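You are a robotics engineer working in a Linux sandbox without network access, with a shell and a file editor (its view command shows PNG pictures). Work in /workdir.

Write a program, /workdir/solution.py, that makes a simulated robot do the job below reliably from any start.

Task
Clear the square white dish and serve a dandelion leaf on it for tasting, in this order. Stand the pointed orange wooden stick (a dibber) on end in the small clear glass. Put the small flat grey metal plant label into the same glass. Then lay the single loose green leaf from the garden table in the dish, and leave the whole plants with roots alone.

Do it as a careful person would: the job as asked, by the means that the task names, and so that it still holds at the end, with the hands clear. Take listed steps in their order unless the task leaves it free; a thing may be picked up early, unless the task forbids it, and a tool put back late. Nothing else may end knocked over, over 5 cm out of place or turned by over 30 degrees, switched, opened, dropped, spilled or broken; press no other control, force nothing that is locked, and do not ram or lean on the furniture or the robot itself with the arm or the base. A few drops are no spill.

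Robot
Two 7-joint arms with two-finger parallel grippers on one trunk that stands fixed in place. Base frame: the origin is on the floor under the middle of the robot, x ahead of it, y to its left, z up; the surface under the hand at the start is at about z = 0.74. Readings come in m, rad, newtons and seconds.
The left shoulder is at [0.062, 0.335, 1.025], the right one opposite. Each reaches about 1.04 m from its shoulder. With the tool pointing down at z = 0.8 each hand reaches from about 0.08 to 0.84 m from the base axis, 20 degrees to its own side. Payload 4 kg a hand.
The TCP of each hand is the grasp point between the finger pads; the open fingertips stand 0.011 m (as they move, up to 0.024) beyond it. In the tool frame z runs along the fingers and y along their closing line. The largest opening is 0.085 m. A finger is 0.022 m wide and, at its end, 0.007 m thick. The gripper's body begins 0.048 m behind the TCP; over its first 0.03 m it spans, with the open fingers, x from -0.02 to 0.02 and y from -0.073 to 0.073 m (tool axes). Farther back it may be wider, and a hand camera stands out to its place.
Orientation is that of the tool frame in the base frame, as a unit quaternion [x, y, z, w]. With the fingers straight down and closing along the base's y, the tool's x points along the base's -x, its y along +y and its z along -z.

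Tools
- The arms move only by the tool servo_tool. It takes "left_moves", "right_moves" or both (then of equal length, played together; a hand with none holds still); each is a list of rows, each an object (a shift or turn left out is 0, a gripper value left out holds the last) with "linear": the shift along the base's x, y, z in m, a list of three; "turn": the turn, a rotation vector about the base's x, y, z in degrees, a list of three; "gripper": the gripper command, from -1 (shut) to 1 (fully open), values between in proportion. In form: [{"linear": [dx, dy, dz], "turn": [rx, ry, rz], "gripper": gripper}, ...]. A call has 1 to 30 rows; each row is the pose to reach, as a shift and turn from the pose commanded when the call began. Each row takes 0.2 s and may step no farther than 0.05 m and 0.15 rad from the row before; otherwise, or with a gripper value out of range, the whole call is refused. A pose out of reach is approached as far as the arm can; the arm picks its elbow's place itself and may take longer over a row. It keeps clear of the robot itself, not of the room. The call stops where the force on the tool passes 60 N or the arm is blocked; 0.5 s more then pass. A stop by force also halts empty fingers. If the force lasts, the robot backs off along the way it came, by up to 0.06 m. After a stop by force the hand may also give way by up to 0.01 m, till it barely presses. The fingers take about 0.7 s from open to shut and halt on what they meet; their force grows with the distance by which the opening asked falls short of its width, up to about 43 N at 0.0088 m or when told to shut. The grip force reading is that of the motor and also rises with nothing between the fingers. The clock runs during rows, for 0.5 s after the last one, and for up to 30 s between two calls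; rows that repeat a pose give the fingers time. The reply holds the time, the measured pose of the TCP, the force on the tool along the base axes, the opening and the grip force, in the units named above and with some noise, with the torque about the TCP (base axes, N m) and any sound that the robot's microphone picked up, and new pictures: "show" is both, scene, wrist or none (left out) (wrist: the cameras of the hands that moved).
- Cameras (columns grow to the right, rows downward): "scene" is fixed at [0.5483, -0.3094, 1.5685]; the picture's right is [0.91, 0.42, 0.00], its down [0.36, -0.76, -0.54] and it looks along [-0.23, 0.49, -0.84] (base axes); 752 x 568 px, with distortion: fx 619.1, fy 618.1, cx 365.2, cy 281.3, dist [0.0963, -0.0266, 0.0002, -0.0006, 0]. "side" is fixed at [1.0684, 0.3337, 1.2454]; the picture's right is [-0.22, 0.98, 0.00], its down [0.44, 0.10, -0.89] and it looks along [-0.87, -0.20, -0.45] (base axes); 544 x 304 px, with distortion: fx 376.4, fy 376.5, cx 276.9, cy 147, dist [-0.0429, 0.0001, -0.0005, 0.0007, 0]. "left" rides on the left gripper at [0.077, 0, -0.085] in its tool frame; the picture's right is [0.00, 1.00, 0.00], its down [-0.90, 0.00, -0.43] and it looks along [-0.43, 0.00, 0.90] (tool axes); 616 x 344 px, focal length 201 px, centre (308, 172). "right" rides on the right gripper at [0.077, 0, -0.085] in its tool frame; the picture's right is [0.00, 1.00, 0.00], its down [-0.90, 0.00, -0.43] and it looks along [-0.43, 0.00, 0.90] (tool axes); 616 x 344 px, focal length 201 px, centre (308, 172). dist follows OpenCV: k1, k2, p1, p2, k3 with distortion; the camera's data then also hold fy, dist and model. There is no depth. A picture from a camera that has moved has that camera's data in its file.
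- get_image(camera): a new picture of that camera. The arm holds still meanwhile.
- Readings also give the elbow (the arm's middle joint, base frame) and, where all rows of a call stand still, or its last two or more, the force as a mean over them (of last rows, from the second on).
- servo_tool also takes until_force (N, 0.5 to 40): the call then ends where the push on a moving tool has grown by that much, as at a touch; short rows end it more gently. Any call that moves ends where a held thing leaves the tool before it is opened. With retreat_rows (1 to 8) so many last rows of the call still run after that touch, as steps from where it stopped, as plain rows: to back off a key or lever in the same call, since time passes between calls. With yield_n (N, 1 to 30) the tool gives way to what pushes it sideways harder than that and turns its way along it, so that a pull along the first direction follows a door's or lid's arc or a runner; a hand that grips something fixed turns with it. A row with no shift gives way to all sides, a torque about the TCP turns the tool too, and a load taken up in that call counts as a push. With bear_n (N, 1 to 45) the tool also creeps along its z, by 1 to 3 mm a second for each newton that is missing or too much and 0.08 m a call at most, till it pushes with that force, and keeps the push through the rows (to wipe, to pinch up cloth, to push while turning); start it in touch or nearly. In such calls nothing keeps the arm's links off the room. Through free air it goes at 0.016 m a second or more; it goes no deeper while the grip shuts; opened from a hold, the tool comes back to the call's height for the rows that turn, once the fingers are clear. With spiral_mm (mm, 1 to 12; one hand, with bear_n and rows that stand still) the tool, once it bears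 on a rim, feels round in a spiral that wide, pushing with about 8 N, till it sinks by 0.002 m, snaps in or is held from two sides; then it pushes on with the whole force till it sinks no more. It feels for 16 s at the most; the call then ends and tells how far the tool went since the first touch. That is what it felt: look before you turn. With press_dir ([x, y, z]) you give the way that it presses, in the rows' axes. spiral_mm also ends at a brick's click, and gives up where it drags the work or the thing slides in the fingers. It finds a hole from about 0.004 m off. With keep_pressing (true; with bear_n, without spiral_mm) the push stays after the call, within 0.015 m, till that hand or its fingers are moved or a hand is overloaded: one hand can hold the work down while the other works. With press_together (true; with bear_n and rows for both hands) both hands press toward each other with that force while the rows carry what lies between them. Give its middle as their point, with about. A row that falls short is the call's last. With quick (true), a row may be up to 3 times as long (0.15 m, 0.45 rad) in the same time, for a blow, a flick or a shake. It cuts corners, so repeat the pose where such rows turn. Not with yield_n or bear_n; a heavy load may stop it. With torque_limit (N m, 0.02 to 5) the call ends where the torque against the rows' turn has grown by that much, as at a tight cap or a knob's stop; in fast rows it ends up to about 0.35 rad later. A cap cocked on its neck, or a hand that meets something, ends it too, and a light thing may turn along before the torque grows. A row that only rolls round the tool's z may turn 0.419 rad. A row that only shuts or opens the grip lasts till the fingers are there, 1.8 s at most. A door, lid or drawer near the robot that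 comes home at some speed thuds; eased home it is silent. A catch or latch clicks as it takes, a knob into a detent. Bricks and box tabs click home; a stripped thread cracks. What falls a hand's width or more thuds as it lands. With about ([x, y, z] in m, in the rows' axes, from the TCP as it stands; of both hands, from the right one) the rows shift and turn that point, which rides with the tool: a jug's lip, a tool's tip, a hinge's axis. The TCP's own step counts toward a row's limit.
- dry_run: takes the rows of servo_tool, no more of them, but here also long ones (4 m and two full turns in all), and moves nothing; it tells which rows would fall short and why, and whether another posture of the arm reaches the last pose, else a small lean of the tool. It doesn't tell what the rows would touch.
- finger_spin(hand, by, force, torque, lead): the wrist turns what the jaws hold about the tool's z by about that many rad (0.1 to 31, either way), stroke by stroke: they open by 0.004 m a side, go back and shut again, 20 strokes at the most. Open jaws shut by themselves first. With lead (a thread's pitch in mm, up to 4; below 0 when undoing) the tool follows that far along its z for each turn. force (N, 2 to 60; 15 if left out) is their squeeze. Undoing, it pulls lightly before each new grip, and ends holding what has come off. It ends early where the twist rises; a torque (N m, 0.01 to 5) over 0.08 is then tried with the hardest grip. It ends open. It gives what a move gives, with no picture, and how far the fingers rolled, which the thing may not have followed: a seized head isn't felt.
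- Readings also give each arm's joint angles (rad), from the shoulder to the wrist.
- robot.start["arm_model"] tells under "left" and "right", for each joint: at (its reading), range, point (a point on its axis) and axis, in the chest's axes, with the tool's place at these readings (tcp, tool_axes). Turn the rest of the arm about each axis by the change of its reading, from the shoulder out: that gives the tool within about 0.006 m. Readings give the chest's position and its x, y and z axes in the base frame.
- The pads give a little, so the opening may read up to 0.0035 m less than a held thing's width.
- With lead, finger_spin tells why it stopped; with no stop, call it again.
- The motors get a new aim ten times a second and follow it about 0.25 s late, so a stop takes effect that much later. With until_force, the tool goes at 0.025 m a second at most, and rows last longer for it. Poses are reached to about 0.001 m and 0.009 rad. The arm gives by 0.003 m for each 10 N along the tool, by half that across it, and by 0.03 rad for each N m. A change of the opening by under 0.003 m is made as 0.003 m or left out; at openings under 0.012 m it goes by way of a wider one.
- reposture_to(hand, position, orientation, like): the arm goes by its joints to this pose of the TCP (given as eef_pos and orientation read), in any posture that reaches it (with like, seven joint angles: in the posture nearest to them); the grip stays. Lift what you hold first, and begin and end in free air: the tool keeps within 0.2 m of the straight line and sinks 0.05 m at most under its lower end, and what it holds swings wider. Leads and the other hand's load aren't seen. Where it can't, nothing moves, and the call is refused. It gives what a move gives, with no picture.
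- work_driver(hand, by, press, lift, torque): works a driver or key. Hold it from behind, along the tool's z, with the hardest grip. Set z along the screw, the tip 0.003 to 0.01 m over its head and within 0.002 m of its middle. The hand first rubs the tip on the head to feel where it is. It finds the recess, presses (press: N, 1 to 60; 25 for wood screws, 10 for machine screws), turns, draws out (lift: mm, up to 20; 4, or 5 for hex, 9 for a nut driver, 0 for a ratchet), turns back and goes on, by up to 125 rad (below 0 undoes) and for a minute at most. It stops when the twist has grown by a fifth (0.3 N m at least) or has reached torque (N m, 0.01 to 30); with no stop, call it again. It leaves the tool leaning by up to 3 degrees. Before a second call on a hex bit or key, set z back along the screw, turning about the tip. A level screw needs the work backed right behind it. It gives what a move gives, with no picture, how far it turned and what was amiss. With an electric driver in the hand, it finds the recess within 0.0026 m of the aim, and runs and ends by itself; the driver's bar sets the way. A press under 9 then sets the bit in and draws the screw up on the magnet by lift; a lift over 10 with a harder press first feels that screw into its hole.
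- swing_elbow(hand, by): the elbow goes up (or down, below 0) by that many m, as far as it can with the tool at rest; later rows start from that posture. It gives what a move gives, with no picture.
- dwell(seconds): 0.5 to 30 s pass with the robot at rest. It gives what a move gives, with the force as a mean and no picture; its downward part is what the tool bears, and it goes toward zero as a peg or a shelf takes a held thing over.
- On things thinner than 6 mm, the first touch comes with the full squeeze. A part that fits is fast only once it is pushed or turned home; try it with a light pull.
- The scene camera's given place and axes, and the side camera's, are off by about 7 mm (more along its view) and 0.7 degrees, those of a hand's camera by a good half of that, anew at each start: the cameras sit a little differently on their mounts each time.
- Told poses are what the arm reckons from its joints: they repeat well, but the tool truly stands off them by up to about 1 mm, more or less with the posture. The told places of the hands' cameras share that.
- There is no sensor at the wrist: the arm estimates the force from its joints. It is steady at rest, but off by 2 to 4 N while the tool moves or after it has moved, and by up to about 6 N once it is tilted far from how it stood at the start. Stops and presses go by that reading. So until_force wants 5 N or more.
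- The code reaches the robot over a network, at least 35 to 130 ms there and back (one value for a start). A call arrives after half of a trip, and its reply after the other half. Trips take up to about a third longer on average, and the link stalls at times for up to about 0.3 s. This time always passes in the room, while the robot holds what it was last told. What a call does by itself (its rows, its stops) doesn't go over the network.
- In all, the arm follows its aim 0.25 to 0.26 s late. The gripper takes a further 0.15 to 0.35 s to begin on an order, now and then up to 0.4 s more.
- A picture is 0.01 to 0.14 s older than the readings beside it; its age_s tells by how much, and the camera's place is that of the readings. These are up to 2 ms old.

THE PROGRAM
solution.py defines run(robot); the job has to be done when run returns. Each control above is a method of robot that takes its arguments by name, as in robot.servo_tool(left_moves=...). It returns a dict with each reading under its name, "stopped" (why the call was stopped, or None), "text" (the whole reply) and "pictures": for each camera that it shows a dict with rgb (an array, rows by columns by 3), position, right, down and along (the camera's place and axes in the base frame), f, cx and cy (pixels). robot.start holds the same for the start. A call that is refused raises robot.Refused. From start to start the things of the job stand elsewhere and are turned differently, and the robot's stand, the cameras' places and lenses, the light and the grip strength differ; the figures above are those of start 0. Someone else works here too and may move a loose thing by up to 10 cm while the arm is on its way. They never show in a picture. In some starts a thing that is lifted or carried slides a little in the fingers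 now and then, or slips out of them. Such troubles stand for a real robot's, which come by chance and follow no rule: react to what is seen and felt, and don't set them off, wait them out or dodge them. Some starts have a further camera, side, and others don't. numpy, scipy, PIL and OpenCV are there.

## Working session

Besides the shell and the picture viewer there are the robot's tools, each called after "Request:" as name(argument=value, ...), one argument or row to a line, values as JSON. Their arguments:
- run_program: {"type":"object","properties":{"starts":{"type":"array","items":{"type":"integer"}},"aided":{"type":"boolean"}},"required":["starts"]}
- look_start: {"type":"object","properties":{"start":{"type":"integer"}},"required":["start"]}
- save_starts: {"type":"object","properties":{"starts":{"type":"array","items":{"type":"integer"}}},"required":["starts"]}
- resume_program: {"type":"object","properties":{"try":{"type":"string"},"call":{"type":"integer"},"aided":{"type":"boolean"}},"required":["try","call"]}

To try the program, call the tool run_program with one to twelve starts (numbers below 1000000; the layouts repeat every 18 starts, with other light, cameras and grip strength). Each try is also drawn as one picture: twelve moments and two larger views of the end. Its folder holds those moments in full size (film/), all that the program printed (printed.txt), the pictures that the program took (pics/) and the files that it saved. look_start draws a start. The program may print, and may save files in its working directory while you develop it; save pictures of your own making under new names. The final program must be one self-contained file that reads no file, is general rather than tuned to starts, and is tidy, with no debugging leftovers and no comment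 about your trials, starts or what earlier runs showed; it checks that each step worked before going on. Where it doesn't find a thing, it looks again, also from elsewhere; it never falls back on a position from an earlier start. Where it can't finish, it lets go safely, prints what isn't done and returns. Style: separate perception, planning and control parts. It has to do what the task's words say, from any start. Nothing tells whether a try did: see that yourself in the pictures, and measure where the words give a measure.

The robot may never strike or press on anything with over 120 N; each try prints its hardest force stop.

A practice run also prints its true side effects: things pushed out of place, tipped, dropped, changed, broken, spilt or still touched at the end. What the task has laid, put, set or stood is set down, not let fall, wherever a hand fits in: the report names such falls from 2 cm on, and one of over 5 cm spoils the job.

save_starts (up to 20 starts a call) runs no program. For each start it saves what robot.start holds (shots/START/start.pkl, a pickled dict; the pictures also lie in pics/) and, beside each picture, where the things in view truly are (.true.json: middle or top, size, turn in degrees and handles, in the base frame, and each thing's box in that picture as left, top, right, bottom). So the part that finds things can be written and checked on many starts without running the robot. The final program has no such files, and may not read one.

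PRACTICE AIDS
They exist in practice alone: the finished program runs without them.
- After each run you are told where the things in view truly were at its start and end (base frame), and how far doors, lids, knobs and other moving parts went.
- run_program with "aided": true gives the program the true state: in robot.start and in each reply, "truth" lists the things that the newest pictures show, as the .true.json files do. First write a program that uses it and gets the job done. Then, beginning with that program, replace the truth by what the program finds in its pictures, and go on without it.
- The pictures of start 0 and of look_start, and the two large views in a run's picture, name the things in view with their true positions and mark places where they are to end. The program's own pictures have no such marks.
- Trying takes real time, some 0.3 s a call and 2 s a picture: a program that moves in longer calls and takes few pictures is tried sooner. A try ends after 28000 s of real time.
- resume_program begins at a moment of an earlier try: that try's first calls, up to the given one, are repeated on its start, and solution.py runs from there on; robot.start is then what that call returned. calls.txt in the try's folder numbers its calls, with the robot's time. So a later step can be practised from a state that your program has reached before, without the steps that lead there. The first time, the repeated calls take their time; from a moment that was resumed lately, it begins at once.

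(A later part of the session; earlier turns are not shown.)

Request:
run_program(
  starts=[240,241,242,243,244,245,246,247,248,249,250,251],
)

```text
start 240: the program ran to its end; ended at 219 s after 126 calls; force stops 0; side effects: none; picture: runs/062_start240/film.png
truly, at the start (base frame, m): wooden dibber middle [0.48, 0.162, 0.76], turned 161.0 degrees; small glass top [0.46, 0.468, 0.749], turned 87.0 degrees; zinc plant label middle [0.515, 0.171, 0.747], turned -22.0 degrees; dandelion leaf middle [0.47, -0.121, 0.741], its own corners [[0.418, -0.068, 0.741], [0.481, -0.165, 0.743], [0.514, -0.154, 0.743], [0.423, -0.064, 0.741]], 100% lying open; dish top [0.528, 0.191, 0.746], turned 71.0 degrees; small glass middle [0.46, 0.468, 0.769], turned 87.0 degrees; twine spool middle [0.506, 0.086, 0.778], turned 90.0 degrees; wooden salad bowl middle [0.715, 0.51, 0.795], turned 90.0 degrees; square dish middle [0.527, 0.191, 0.749], turned 71.0 degrees; twine end middle [0.552, 0.082, 0.752]; short twine middle [0.591, 0.027, 0.741]; twine coil middle [0.592, 0.114, 0.742]
truly, at the end (base frame, m): wooden dibber middle [0.445, 0.481, 0.812], turned 132.0 degrees; small glass top [0.46, 0.468, 0.749], turned 87.0 degrees; zinc plant label middle [0.458, 0.462, 0.772], turned -16.0 degrees; dandelion leaf middle [0.522, 0.193, 0.751], its own corners [[0.483, 0.25, 0.762], [0.522, 0.15, 0.748], [0.557, 0.15, 0.751], [0.483, 0.246, 0.767]], 100% lying open; dish top [0.527, 0.191, 0.746], turned 71.0 degrees; square dish middle [0.527, 0.191, 0.749], turned 71.0 degrees; twine spool middle [0.506, 0.086, 0.778], turned 90.0 degrees; twine end middle [0.552, 0.082, 0.752]; twine coil middle [0.592, 0.114, 0.742]; cigarette stub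 middle [0.661, 0.096, 0.76], turned 98.0 degrees; cigarette stub middle [0.672, 0.119, 0.753], turned -178.0 degrees; cigarette stub middle [0.667, 0.108, 0.753], turned 174.0 degrees; cigarette stub middle [0.675, 0.098, 0.76], turned 78.0 degrees; ashtray middle [0.67, 0.102, 0.753], turned 90.0 degrees; cigarette stub middle [0.674, 0.097, 0.753], turned -174.0 degrees; cigarette stub middle [0.668, 0.086, 0.753], turned 170.0 degrees
The job is done.

start 241: the program ran to its end; ended at 775 s after 650 calls; force stops 0; side effects: none; picture: runs/062_start241/film.png
truly, at the start (base frame, m): wooden dibber middle [0.43, 0.162, 0.76], turned 161.0 degrees; small glass top [0.3, 0.101, 0.749], turned 30.0 degrees; zinc plant label middle [0.465, 0.171, 0.747], turned -22.0 degrees; dandelion leaf middle [0.42, -0.121, 0.741], its own corners [[0.368, -0.068, 0.741], [0.431, -0.165, 0.743], [0.464, -0.154, 0.743], [0.373, -0.064, 0.741]], 100% lying open; dish top [0.478, 0.191, 0.746], turned 71.0 degrees; twine spool middle [0.456, 0.086, 0.778], turned 90.0 degrees; short twine middle [0.541, 0.027, 0.741]; twine end middle [0.502, 0.082, 0.752]; twine coil middle [0.542, 0.114, 0.742]; small glass middle [0.3, 0.101, 0.769], turned 30.0 degrees; cigarette stub middle [0.611, 0.096, 0.76], turned 98.0 degrees; cigarette stub middle [0.618, 0.086, 0.753], turned 170.0 degrees; cigarette stub middle [0.625, 0.098, 0.76], turned 78.0 degrees; chopping board middle [0.664, -0.161, 0.744], turned -48.0 degrees; cigarette stub middle [0.624, 0.097, 0.753], turned -174.0 degrees; cigarette stub middle [0.617, 0.108, 0.753], turned 174.0 degrees
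truly, at the end (base frame, m): wooden dibber middle [0.43, 0.162, 0.76], turned 161.0 degrees; small glass top [0.3, 0.101, 0.749], turned 30.0 degrees; zinc plant label middle [0.465, 0.171, 0.747], turned -22.0 degrees; dandelion leaf middle [0.42, -0.121, 0.741], its own corners [[0.368, -0.068, 0.741], [0.431, -0.165, 0.743], [0.464, -0.154, 0.743], [0.373, -0.064, 0.741]], 100% lying open; dish top [0.478, 0.191, 0.746], turned 71.0 degrees; chopping board middle [0.664, -0.161, 0.744], turned -48.0 degrees; short twine middle [0.541, 0.027, 0.741]; twine spool middle [0.456, 0.086, 0.778], turned 90.0 degrees; cigarette stub middle [0.618, 0.086, 0.753], turned 170.0 degrees; twine end middle [0.502, 0.082, 0.752]; cigarette stub middle [0.611, 0.096, 0.76], turned 98.0 degrees; cigarette stub middle [0.625, 0.098, 0.76], turned 78.0 degrees; cigarette stub middle [0.624, 0.097, 0.753], turned -174.0 degrees; ashtray middle [0.62, 0.102, 0.753], turned 90.0 degrees; cigarette stub middle [0.617, 0.108, 0.753], turned 174.0 degrees; cigarette stub middle [0.622, 0.119, 0.753], turned -178.0 degrees
the dish is nowhere to be seen
the dish is nowhere to be seen
the dish is nowhere to be seen
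the dish is nowhere to be seen
the dish is nowhere to be seen
the dish is nowhere to be seen
the dish is nowhere to be seen
the dish is nowhere to be seen
the dish is nowhere to be seen
the dish is nowhere to be seen
the dish is nowhere to be seen
the dish is nowhere to be seen
Not done: stand the dibber in the glass; put the label into the glass; lay the leaf in the dish

start 242: the program ran to its end; ended at 230 s after 132 calls; force stops 0; side effects: none; picture: runs/062_start242/film.png
truly, at the start (base frame, m): wooden dibber middle [0.43, 0.163, 0.76], turned 161.0 degrees; small glass top [0.363, 0.408, 0.749], turned -8.0 degrees; zinc plant label middle [0.464, 0.171, 0.747], turned -22.0 degrees; dandelion leaf middle [0.42, -0.121, 0.741], its own corners [[0.368, -0.068, 0.741], [0.431, -0.165, 0.743], [0.464, -0.154, 0.743], [0.373, -0.064, 0.741]], 100% lying open; dish top [0.477, 0.191, 0.746], turned 71.0 degrees; twine spool middle [0.456, 0.086, 0.778], turned 90.0 degrees; wooden salad bowl middle [0.665, 0.51, 0.795], turned 90.0 degrees; twine end middle [0.502, 0.082, 0.752]; small glass middle [0.363, 0.408, 0.769], turned -8.0 degrees; short twine middle [0.541, 0.027, 0.741]; twine coil middle [0.542, 0.114, 0.742]; square dish middle [0.477, 0.191, 0.749], turned 71.0 degrees; cigarette stub middle [0.611, 0.096, 0.76], turned 98.0 degrees; cigarette stub middle [0.618, 0.086, 0.753], turned 170.0 degrees; cigarette stub middle [0.625, 0.098, 0.76], turned 78.0 degrees; cigarette stub middle [0.617, 0.108, 0.753], turned 174.0 degrees
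truly, at the end (base frame, m): wooden dibber middle [0.344, 0.418, 0.812], turned 153.0 degrees; small glass top [0.363, 0.408, 0.749], turned -8.0 degrees; zinc plant label middle [0.368, 0.412, 0.77], turned -61.0 degrees; dandelion leaf middle [0.471, 0.194, 0.749], its own corners [[0.444, 0.261, 0.749], [0.466, 0.151, 0.747], [0.501, 0.149, 0.751], [0.442, 0.258, 0.755]], 100% lying open; dish top [0.477, 0.191, 0.746], turned 71.0 degrees; square dish middle [0.477, 0.191, 0.749], turned 71.0 degrees; twine spool middle [0.456, 0.086, 0.778], turned 90.0 degrees; twine end middle [0.502, 0.082, 0.752]; twine coil middle [0.542, 0.114, 0.742]; small glass middle [0.363, 0.408, 0.769], turned -8.0 degrees; cigarette stub middle [0.611, 0.096, 0.76], turned 98.0 degrees; cigarette stub middle [0.622, 0.119, 0.753], turned -178.0 degrees; cigarette stub middle [0.617, 0.108, 0.753], turned 174.0 degrees; cigarette stub middle [0.625, 0.098, 0.76], turned 78.0 degrees; ashtray middle [0.62, 0.102, 0.753], turned 90.0 degrees; cigarette stub middle [0.624, 0.097, 0.753], turned -174.0 degrees
The job is done.

start 243: the program ran to its end; ended at 218 s after 126 calls; force stops 0; side effects: none; picture: runs/062_start243/film.png
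truly, at the start (base frame, m): wooden dibber middle [0.48, 0.112, 0.76], turned 161.0 degrees; small glass top [0.312, 0.121, 0.749], turned -59.0 degrees; zinc plant label middle [0.515, 0.121, 0.747], turned -22.0 degrees; dandelion leaf middle [0.47, -0.171, 0.741], its own corners [[0.418, -0.118, 0.741], [0.481, -0.215, 0.743], [0.514, -0.204, 0.743], [0.423, -0.114, 0.741]], 100% lying open; dish top [0.528, 0.141, 0.746], turned 71.0 degrees; square dish middle [0.527, 0.141, 0.749], turned 71.0 degrees; twine spool middle [0.506, 0.036, 0.778], turned 90.0 degrees; small glass middle [0.312, 0.121, 0.769], turned -59.0 degrees; twine end middle [0.552, 0.032, 0.752]; short twine middle [0.591, -0.023, 0.741]; wooden salad bowl middle [0.715, 0.46, 0.795], turned 90.0 degrees; twine coil middle [0.592, 0.064, 0.742]; cigarette stub middle [0.661, 0.046, 0.76], turned 98.0 degrees; cigarette stub middle [0.668, 0.036, 0.753], turned 170.0 degrees; cigarette stub middle [0.672, 0.069, 0.753], turned -178.0 degrees; cigarette stub middle [0.675, 0.048, 0.76], turned 78.0 degrees
truly, at the end (base frame, m): wooden dibber middle [0.293, 0.125, 0.812], turned 166.0 degrees; small glass top [0.312, 0.121, 0.749], turned -59.0 degrees; zinc plant label middle [0.313, 0.116, 0.771], turned 13.0 degrees; dandelion leaf middle [0.515, 0.143, 0.75], its own corners [[0.493, 0.211, 0.749], [0.507, 0.102, 0.759], [0.54, 0.095, 0.752], [0.491, 0.209, 0.755]], 100% lying open; dish top [0.527, 0.141, 0.746], turned 71.0 degrees; square dish middle [0.527, 0.141, 0.749], turned 71.0 degrees; twine spool middle [0.506, 0.036, 0.778], turned 90.0 degrees; twine end middle [0.552, 0.032, 0.752]; twine coil middle [0.592, 0.064, 0.742]; cigarette stub middle [0.661, 0.046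, 0.76], turned 98.0 degrees; small glass middle [0.312, 0.121, 0.769], turned -59.0 degrees; cigarette stub middle [0.672, 0.069, 0.753], turned -178.0 degrees; cigarette stub middle [0.667, 0.058, 0.753], turned 174.0 degrees; cigarette stub middle [0.675, 0.048, 0.76], turned 78.0 degrees; ashtray middle [0.67, 0.052, 0.753], turned 90.0 degrees; cigarette stub middle [0.674, 0.047, 0.753], turned -174.0 degrees
The job is done.

start 244: the program ran to its end; ended at 216 s after 126 calls; force stops 0; side effects: none; picture: runs/062_start244/film.png
truly, at the start (base frame, m): wooden dibber middle [0.48, 0.112, 0.76], turned 161.0 degrees; small glass top [0.507, 0.319, 0.749], turned 28.0 degrees; zinc plant label middle [0.515, 0.121, 0.747], turned -22.0 degrees; dandelion leaf middle [0.47, -0.171, 0.741], its own corners [[0.418, -0.118, 0.741], [0.481, -0.215, 0.743], [0.514, -0.204, 0.743], [0.423, -0.114, 0.741]], 100% lying open; dish top [0.528, 0.141, 0.746], turned 71.0 degrees; small glass middle [0.507, 0.319, 0.769], turned 28.0 degrees; twine spool middle [0.506, 0.036, 0.778], turned 90.0 degrees; square dish middle [0.527, 0.141, 0.749], turned 71.0 degrees; twine end middle [0.552, 0.032, 0.752]; short twine middle [0.591, -0.023, 0.741]; wooden salad bowl middle [0.715, 0.46, 0.795], turned 90.0 degrees; twine coil middle [0.592, 0.064, 0.742]; cigarette stub middle [0.661, 0.046, 0.76], turned 98.0 degrees
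truly, at the end (base frame, m): wooden dibber middle [0.494, 0.333, 0.812], turned 135.0 degrees; small glass top [0.507, 0.319, 0.749], turned 28.0 degrees; zinc plant label middle [0.507, 0.317, 0.771], turned 12.0 degrees; dandelion leaf middle [0.518, 0.145, 0.75], its own corners [[0.485, 0.206, 0.756], [0.512, 0.102, 0.748], [0.546, 0.099, 0.752], [0.485, 0.203, 0.762]], 100% lying open; dish top [0.527, 0.141, 0.746], turned 71.0 degrees; square dish middle [0.527, 0.141, 0.749], turned 71.0 degrees; twine spool middle [0.506, 0.036, 0.778], turned 90.0 degrees; small glass middle [0.507, 0.319, 0.769], turned 28.0 degrees; twine end middle [0.552, 0.032, 0.752]; twine coil middle [0.592, 0.063, 0.742]; cigarette stub middle [0.661, 0.046, 0.76], turned 98.0 degrees; cigarette stub middle [0.672, 0.069, 0.753], turned -178.0 degrees; cigarette stub middle [0.667, 0.058, 0.753], turned 174.0 degrees; cigarette stub middle [0.675, 0.048, 0.76], turned 78.0 degrees; ashtray middle [0.67, 0.052, 0.753], turned 90.0 degrees; cigarette stub middle [0.674, 0.047, 0.753], turned -174.0 degrees
The job is done.

start 245: the program ran to its end; ended at 329 s after 202 calls; force stops 0; side effects: none; picture: runs/062_start245/film.png
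truly, at the start (base frame, m): wooden dibber middle [0.48, 0.113, 0.76], turned 161.0 degrees; small glass top [0.34, 0.04, 0.749], turned -42.0 degrees; zinc plant label middle [0.514, 0.121, 0.747], turned -22.0 degrees; dandelion leaf middle [0.47, -0.171, 0.741], its own corners [[0.418, -0.118, 0.741], [0.481, -0.215, 0.743], [0.514, -0.204, 0.743], [0.423, -0.114, 0.741]], 100% lying open; dish top [0.527, 0.141, 0.746], turned 71.0 degrees; twine spool middle [0.506, 0.036, 0.778], turned 90.0 degrees; short twine middle [0.591, -0.023, 0.741]; chopping board middle [0.714, -0.21, 0.744], turned -48.0 degrees; square dish middle [0.527, 0.141, 0.749], turned 71.0 degrees; twine end middle [0.552, 0.032, 0.752]; cigarette stub middle [0.661, 0.046, 0.76], turned 98.0 degrees; small glass middle [0.34, 0.04, 0.769], turned -42.0 degrees; cigarette stub middle [0.668, 0.036, 0.753], turned 170.0 degrees; twine coil middle [0.592, 0.064, 0.742]; cigarette stub middle [0.675, 0.048, 0.76], turned 78.0 degrees; cigarette stub middle [0.674, 0.047, 0.753], turned -174.0 degrees
truly, at the end (base frame, m): wooden dibber middle [0.322, 0.031, 0.812], turned -150.0 degrees; small glass top [0.34, 0.04, 0.749], turned -42.0 degrees; zinc plant label middle [0.339, 0.047, 0.77], turned -8.0 degrees; dandelion leaf middle [0.525, 0.145, 0.751], its own corners [[0.491, 0.205, 0.762], [0.521, 0.102, 0.747], [0.555, 0.1, 0.752], [0.495, 0.203, 0.767]], 100% lying open; dish top [0.527, 0.142, 0.746], turned 71.0 degrees; square dish middle [0.527, 0.142, 0.749], turned 71.0 degrees; twine spool middle [0.506, 0.036, 0.778], turned 90.0 degrees; twine end middle [0.552, 0.032, 0.752]; twine coil middle [0.592, 0.064, 0.742]; cigarette stub middle [0.661, 0.046, 0.76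], turned 98.0 degrees; cigarette stub middle [0.672, 0.069, 0.753], turned -178.0 degrees; cigarette stub middle [0.667, 0.058, 0.753], turned 174.0 degrees; cigarette stub middle [0.675, 0.048, 0.76], turned 78.0 degrees; small glass middle [0.34, 0.04, 0.769], turned -42.0 degrees; ashtray middle [0.67, 0.052, 0.753], turned 90.0 degrees; cigarette stub middle [0.674, 0.047, 0.753], turned -174.0 degrees
a move was cut short: stopped in row 5 (left hand): the held thing left the tool; the commanded pose is now the measured one
The job is done.

start 246: the program ran to its end; ended at 268 s after 165 calls; force stops 0; side effects: none; picture: runs/062_start246/film.png
truly, at the start (base frame, m): wooden dibber middle [0.48, 0.113, 0.76], turned 161.0 degrees; small glass top [0.47, 0.297, 0.749], turned 34.0 degrees; zinc plant label middle [0.514, 0.121, 0.747], turned -22.0 degrees; dandelion leaf middle [0.47, -0.171, 0.741], its own corners [[0.418, -0.118, 0.741], [0.481, -0.215, 0.743], [0.514, -0.204, 0.743], [0.423, -0.114, 0.741]], 100% lying open; dish top [0.527, 0.141, 0.746], turned 71.0 degrees; small glass middle [0.47, 0.297, 0.769], turned 34.0 degrees; twine spool middle [0.506, 0.036, 0.778], turned 90.0 degrees; wooden salad bowl middle [0.715, 0.46, 0.795], turned 90.0 degrees; twine end middle [0.552, 0.032, 0.752]; short twine middle [0.591, -0.023, 0.741]; square dish middle [0.527, 0.141, 0.749], turned 71.0 degrees; twine coil middle [0.592, 0.064, 0.742]; cigarette stub middle [0.661, 0.046, 0.76], turned 98.0 degrees; cigarette stub middle [0.668, 0.036, 0.753], turned 170.0 degrees; cigarette stub middle [0.675, 0.048, 0.76], turned 78.0 degrees; cigarette stub middle [0.667, 0.058, 0.753], turned 174.0 degrees
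truly, at the end (base frame, m): wooden dibber middle [0.48, 0.315, 0.813], turned 61.0 degrees; small glass top [0.471, 0.299, 0.749], turned 35.0 degrees; zinc plant label middle [0.468, 0.299, 0.771], turned -78.0 degrees; dandelion leaf middle [0.518, 0.144, 0.75], its own corners [[0.492, 0.21, 0.747], [0.512, 0.101, 0.747], [0.547, 0.098, 0.751], [0.489, 0.208, 0.752]], 100% lying open; dish top [0.525, 0.141, 0.746], turned 70.0 degrees; square dish middle [0.525, 0.141, 0.749], turned 70.0 degrees; twine spool middle [0.506, 0.036, 0.778], turned 90.0 degrees; small glass middle [0.471, 0.299, 0.769], turned 35.0 degrees; twine end middle [0.553, 0.032, 0.752]; twine coil middle [0.592, 0.068, 0.742]; cigarette stub middle [0.661, 0.046, 0.76], turned 98.0 degrees; cigarette stub middle [0.672, 0.069, 0.753], turned -178.0 degrees; cigarette stub middle [0.667, 0.058, 0.753], turned 174.0 degrees; cigarette stub middle [0.675, 0.048, 0.76], turned 78.0 degrees; ashtray middle [0.67, 0.052, 0.753], turned 90.0 degrees; cigarette stub middle [0.674, 0.047, 0.753], turned -174.0 degrees
a move was cut short: stopped in row 5 (left hand): the held thing left the tool; the commanded pose is now the measured one
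The job is done.

start 247: the program ran to its end; ended at 223 s after 127 calls; force stops 0; side effects: none; picture: runs/062_start247/film.png
truly, at the start (base frame, m): wooden dibber middle [0.53, 0.162, 0.76], turned 161.0 degrees; small glass top [0.363, 0.129, 0.749], turned -83.0 degrees; zinc plant label middle [0.565, 0.171, 0.747], turned -22.0 degrees; dandelion leaf middle [0.52, -0.121, 0.741], its own corners [[0.468, -0.068, 0.741], [0.531, -0.165, 0.743], [0.564, -0.154, 0.743], [0.473, -0.064, 0.741]], 100% lying open; dish top [0.578, 0.191, 0.746], turned 71.0 degrees; square dish middle [0.577, 0.191, 0.749], turned 71.0 degrees; twine spool middle [0.556, 0.086, 0.778], turned 90.0 degrees; small glass middle [0.363, 0.129, 0.769], turned -83.0 degrees; twine end middle [0.602, 0.082, 0.752]; twine coil middle [0.642, 0.114, 0.742]; cigarette stub middle [0.711, 0.096, 0.76], turned 98.0 degrees; cigarette stub middle [0.722, 0.119, 0.753], turned -178.0 degrees; cigarette stub middle [0.717, 0.108, 0.753], turned 174.0 degrees; cigarette stub middle [0.725, 0.098, 0.76], turned 78.0 degrees; ashtray middle [0.72, 0.102, 0.753], turned 90.0 degrees; cigarette stub middle [0.724, 0.097, 0.753], turned -174.0 degrees
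truly, at the end (base frame, m): wooden dibber middle [0.344, 0.134, 0.812], turned 163.0 degrees; small glass top [0.363, 0.129, 0.749], turned -83.0 degrees; zinc plant label middle [0.367, 0.135, 0.771], turned -37.0 degrees; dandelion leaf middle [0.571, 0.193, 0.75], its own corners [[0.539, 0.257, 0.753], [0.567, 0.15, 0.747], [0.602, 0.148, 0.752], [0.537, 0.254, 0.758]], 100% lying open; dish top [0.577, 0.191, 0.746], turned 71.0 degrees; square dish middle [0.577, 0.191, 0.749], turned 71.0 degrees; twine spool middle [0.556, 0.086, 0.778], turned 90.0 degrees; twine end middle [0.602, 0.082, 0.752]; twine coil middle [0.642, 0.114, 0.742]; cigarette stub middle [0.711, 0.096, 0.76], turned 98.0 degrees; cigarette stub middle [0.722, 0.119, 0.753], turned -178.0 degrees; cigarette stub middle [0.717, 0.108, 0.753], turned 174.0 degrees; cigarette stub middle [0.725, 0.098, 0.76], turned 78.0 degrees; small glass middle [0.363, 0.129, 0.769], turned -83.0 degrees; ashtray middle [0.72, 0.102, 0.753], turned 90.0 degrees; cigarette stub middle [0.724, 0.097, 0.753], turned -174.0 degrees
The job is done.

start 248: the program ran to its end; ended at 217 s after 128 calls; force stops 0; side effects: none; picture: runs/062_start248/film.png
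truly, at the start (base frame, m): wooden dibber middle [0.48, 0.163, 0.76], turned 161.0 degrees; small glass top [0.661, 0.196, 0.749], turned -76.0 degrees; zinc plant label middle [0.514, 0.171, 0.747], turned -22.0 degrees; dandelion leaf middle [0.47, -0.121, 0.741], its own corners [[0.418, -0.068, 0.741], [0.481, -0.165, 0.743], [0.514, -0.154, 0.743], [0.423, -0.064, 0.741]], 100% lying open; dish top [0.527, 0.191, 0.746], turned 71.0 degrees; twine spool middle [0.506, 0.086, 0.778], turned 90.0 degrees; short twine middle [0.591, 0.027, 0.741]; twine end middle [0.552, 0.082, 0.752]; chopping board middle [0.714, -0.16, 0.744], turned -48.0 degrees; wooden salad bowl middle [0.715, 0.51, 0.795], turned 90.0 degrees; cigarette stub middle [0.661, 0.096, 0.76], turned 98.0 degrees; cigarette stub middle [0.668, 0.086, 0.753], turned 170.0 degrees; twine coil middle [0.592, 0.114, 0.742]; cigarette stub middle [0.675, 0.098, 0.76], turned 78.0 degrees; cigarette stub middle [0.674, 0.097, 0.753], turned -174.0 degrees; cigarette stub middle [0.667, 0.108, 0.753], turned 174.0 degrees
truly, at the end (base frame, m): wooden dibber middle [0.671, 0.214, 0.811], turned 54.0 degrees; small glass top [0.661, 0.196, 0.749], turned -76.0 degrees; zinc plant label middle [0.658, 0.19, 0.774], turned -110.0 degrees; dandelion leaf middle [0.52, 0.197, 0.749], its own corners [[0.49, 0.263, 0.755], [0.514, 0.153, 0.75], [0.549, 0.149, 0.749], [0.496, 0.265, 0.758]], 100% lying open; dish top [0.527, 0.192, 0.746], turned 71.0 degrees; square dish middle [0.527, 0.192, 0.749], turned 71.0 degrees; twine spool middle [0.506, 0.086, 0.778], turned 90.0 degrees; small glass middle [0.661, 0.196, 0.769], turned -76.0 degrees; twine end middle [0.552, 0.082, 0.752]; twine coil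 middle [0.592, 0.114, 0.742]; cigarette stub middle [0.661, 0.096, 0.76], turned 98.0 degrees; cigarette stub middle [0.672, 0.119, 0.753], turned -178.0 degrees; cigarette stub middle [0.667, 0.108, 0.753], turned 174.0 degrees; cigarette stub middle [0.675, 0.098, 0.76], turned 78.0 degrees; ashtray middle [0.67, 0.102, 0.753], turned 90.0 degrees; cigarette stub middle [0.674, 0.097, 0.753], turned -174.0 degrees
The job is done.

start 249: the program ran to its end; ended at 227 s after 128 calls; force stops 0; side effects: none; picture: runs/062_start249/film.png
truly, at the start (base frame, m): wooden dibber middle [0.48, 0.113, 0.76], turned 161.0 degrees; small glass top [0.41, 0.011, 0.749], turned -141.0 degrees; zinc plant label middle [0.514, 0.121, 0.747], turned -22.0 degrees; dandelion leaf middle [0.47, -0.171, 0.741], its own corners [[0.418, -0.118, 0.741], [0.481, -0.215, 0.743], [0.514, -0.204, 0.743], [0.423, -0.114, 0.741]], 100% lying open; dish top [0.527, 0.141, 0.746], turned 71.0 degrees; twine spool middle [0.506, 0.036, 0.778], turned 90.0 degrees; chopping board middle [0.714, -0.21, 0.744], turned -48.0 degrees; short twine middle [0.591, -0.023, 0.741]; small glass middle [0.41, 0.011, 0.769], turned -141.0 degrees; square dish middle [0.527, 0.141, 0.749], turned 71.0 degrees; twine end middle [0.552, 0.032, 0.752]; twine coil middle [0.592, 0.064, 0.742]; cigarette stub middle [0.661, 0.046, 0.76], turned 98.0 degrees; cigarette stub middle [0.668, 0.036, 0.753], turned 170.0 degrees; cigarette stub middle [0.675, 0.048, 0.76], turned 78.0 degrees; ashtray middle [0.67, 0.052, 0.753], turned 90.0 degrees
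truly, at the end (base frame, m): wooden dibber middle [0.4, -0.006, 0.812], turned -122.0 degrees; small glass top [0.41, 0.011, 0.749], turned -141.0 degrees; zinc plant label middle [0.407, 0.017, 0.77], turned 23.0 degrees; dandelion leaf middle [0.521, 0.145, 0.749], its own corners [[0.492, 0.211, 0.747], [0.515, 0.101, 0.748], [0.549, 0.098, 0.751], [0.493, 0.211, 0.754]], 100% lying open; dish top [0.527, 0.142, 0.746], turned 71.0 degrees; square dish middle [0.527, 0.142, 0.749], turned 71.0 degrees; twine spool middle [0.506, 0.036, 0.778], turned 90.0 degrees; twine end middle [0.552, 0.032, 0.752]; twine coil middle [0.592, 0.064, 0.742]; small glass middle [0.41, 0.011, 0.769], turned -141.0 degrees; cigarette stub middle [0.661, 0.046, 0.76], turned 98.0 degrees; cigarette stub middle [0.672, 0.069, 0.753], turned -178.0 degrees; cigarette stub middle [0.667, 0.058, 0.753], turned 174.0 degrees; cigarette stub middle [0.675, 0.048, 0.76], turned 78.0 degrees; ashtray middle [0.67, 0.052, 0.753], turned 90.0 degrees; short twine middle [0.591, -0.023, 0.741]
The job is done.

start 250: the program ran to its end; ended at 215 s after 127 calls; force stops 0; side effects: none; picture: runs/062_start250/film.png
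truly, at the start (base frame, m): wooden dibber middle [0.48, 0.062, 0.76], turned 161.0 degrees; small glass top [0.338, 0.158, 0.749], turned -75.0 degrees; zinc plant label middle [0.515, 0.071, 0.747], turned -22.0 degrees; dandelion leaf middle [0.47, -0.221, 0.741], its own corners [[0.418, -0.168, 0.741], [0.481, -0.265, 0.743], [0.514, -0.254, 0.743], [0.423, -0.164, 0.741]], 100% lying open; dish top [0.528, 0.091, 0.746], turned 71.0 degrees; square dish middle [0.527, 0.091, 0.749], turned 71.0 degrees; small glass middle [0.338, 0.158, 0.769], turned -75.0 degrees; wooden salad bowl middle [0.715, 0.41, 0.795], turned 90.0 degrees; twine spool middle [0.506, -0.014, 0.778], turned 90.0 degrees; twine coil middle [0.592, 0.014, 0.742]; dandelion flower middle [0.788, 0.198, 0.748], turned 124.0 degrees; twine end middle [0.552, -0.018, 0.752]; cigarette stub middle [0.672, 0.019, 0.753], turned -178.0 degrees; cigarette stub middle [0.667, 0.008, 0.753], turned 174.0 degrees; cigarette stub middle [0.661, -0.004, 0.76], turned 98.0 degrees; cigarette stub middle [0.675, -0.002, 0.76], turned 78.0 degrees
truly, at the end (base frame, m): wooden dibber middle [0.319, 0.164, 0.812], turned 167.0 degrees; small glass top [0.338, 0.158, 0.749], turned -75.0 degrees; zinc plant label middle [0.338, 0.149, 0.772], turned -1.0 degrees; dandelion leaf middle [0.52, 0.093, 0.749], its own corners [[0.491, 0.159, 0.75], [0.515, 0.049, 0.747], [0.55, 0.047, 0.751], [0.489, 0.156, 0.755]], 100% lying open; dish top [0.527, 0.091, 0.746], turned 71.0 degrees; square dish middle [0.527, 0.091, 0.749], turned 71.0 degrees; twine spool middle [0.506, -0.014, 0.778], turned 90.0 degrees; twine end middle [0.552, -0.018, 0.752]; small glass middle [0.338, 0.158, 0.769], turned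 -75.0 degrees; twine coil middle [0.592, 0.014, 0.742]; cigarette stub middle [0.661, -0.004, 0.76], turned 98.0 degrees; cigarette stub middle [0.672, 0.019, 0.753], turned -178.0 degrees; cigarette stub middle [0.667, 0.008, 0.753], turned 174.0 degrees; cigarette stub middle [0.675, -0.002, 0.76], turned 78.0 degrees; ashtray middle [0.67, 0.002, 0.753], turned 90.0 degrees; cigarette stub middle [0.674, -0.003, 0.753], turned -174.0 degrees
The job is done.

start 251: the program ran to its end; ended at 251 s after 149 calls; force stops 0; side effects: none; picture: runs/062_start251/film.png
truly, at the start (base frame, m): wooden dibber middle [0.48, 0.163, 0.76], turned 161.0 degrees; small glass top [0.527, 0.403, 0.749], turned -158.0 degrees; zinc plant label middle [0.514, 0.171, 0.747], turned -22.0 degrees; dandelion leaf middle [0.47, -0.121, 0.741], its own corners [[0.418, -0.068, 0.741], [0.481, -0.165, 0.743], [0.514, -0.154, 0.743], [0.423, -0.064, 0.741]], 100% lying open; dish top [0.527, 0.191, 0.746], turned 71.0 degrees; twine spool middle [0.506, 0.086, 0.778], turned 90.0 degrees; small glass middle [0.527, 0.403, 0.769], turned -158.0 degrees; twine end middle [0.552, 0.082, 0.752]; short twine middle [0.591, 0.027, 0.741]; wooden salad bowl middle [0.715, 0.51, 0.795], turned 90.0 degrees; square dish middle [0.527, 0.191, 0.749], turned 71.0 degrees; twine coil middle [0.592, 0.114, 0.742]; cigarette stub middle [0.661, 0.096, 0.76], turned 98.0 degrees; cigarette stub middle [0.668, 0.086, 0.753], turned 170.0 degrees; cigarette stub middle [0.675, 0.098, 0.76], turned 78.0 degrees; cigarette stub middle [0.667, 0.108, 0.753], turned 174.0 degrees
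truly, at the end (base frame, m): wooden dibber middle [0.523, 0.422, 0.812], turned 91.0 degrees; small glass top [0.527, 0.403, 0.749], turned -158.0 degrees; zinc plant label middle [0.534, 0.401, 0.77], turned -107.0 degrees; dandelion leaf middle [0.522, 0.191, 0.75], its own corners [[0.488, 0.254, 0.755], [0.521, 0.147, 0.747], [0.556, 0.148, 0.752], [0.486, 0.251, 0.76]], 100% lying open; dish top [0.527, 0.191, 0.746], turned 71.0 degrees; square dish middle [0.527, 0.191, 0.749], turned 71.0 degrees; twine spool middle [0.506, 0.086, 0.778], turned 90.0 degrees; twine end middle [0.552, 0.082, 0.752]; twine coil middle [0.592, 0.114, 0.742]; small glass middle [0.527, 0.403, 0.769], turned -158.0 degrees; cigarette stub middle [0.661, 0.096, 0.76], turned 98.0 degrees; cigarette stub middle [0.672, 0.119, 0.753], turned -178.0 degrees; cigarette stub middle [0.667, 0.108, 0.753], turned 174.0 degrees; cigarette stub middle [0.675, 0.098, 0.76], turned 78.0 degrees; ashtray middle [0.67, 0.102, 0.753], turned 90.0 degrees; cigarette stub middle [0.674, 0.097, 0.753], turned -174.0 degrees
a move was cut short: stopped in row 5 (left hand): the held thing left the tool; the commanded pose is now the measured one
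The job is done.
```

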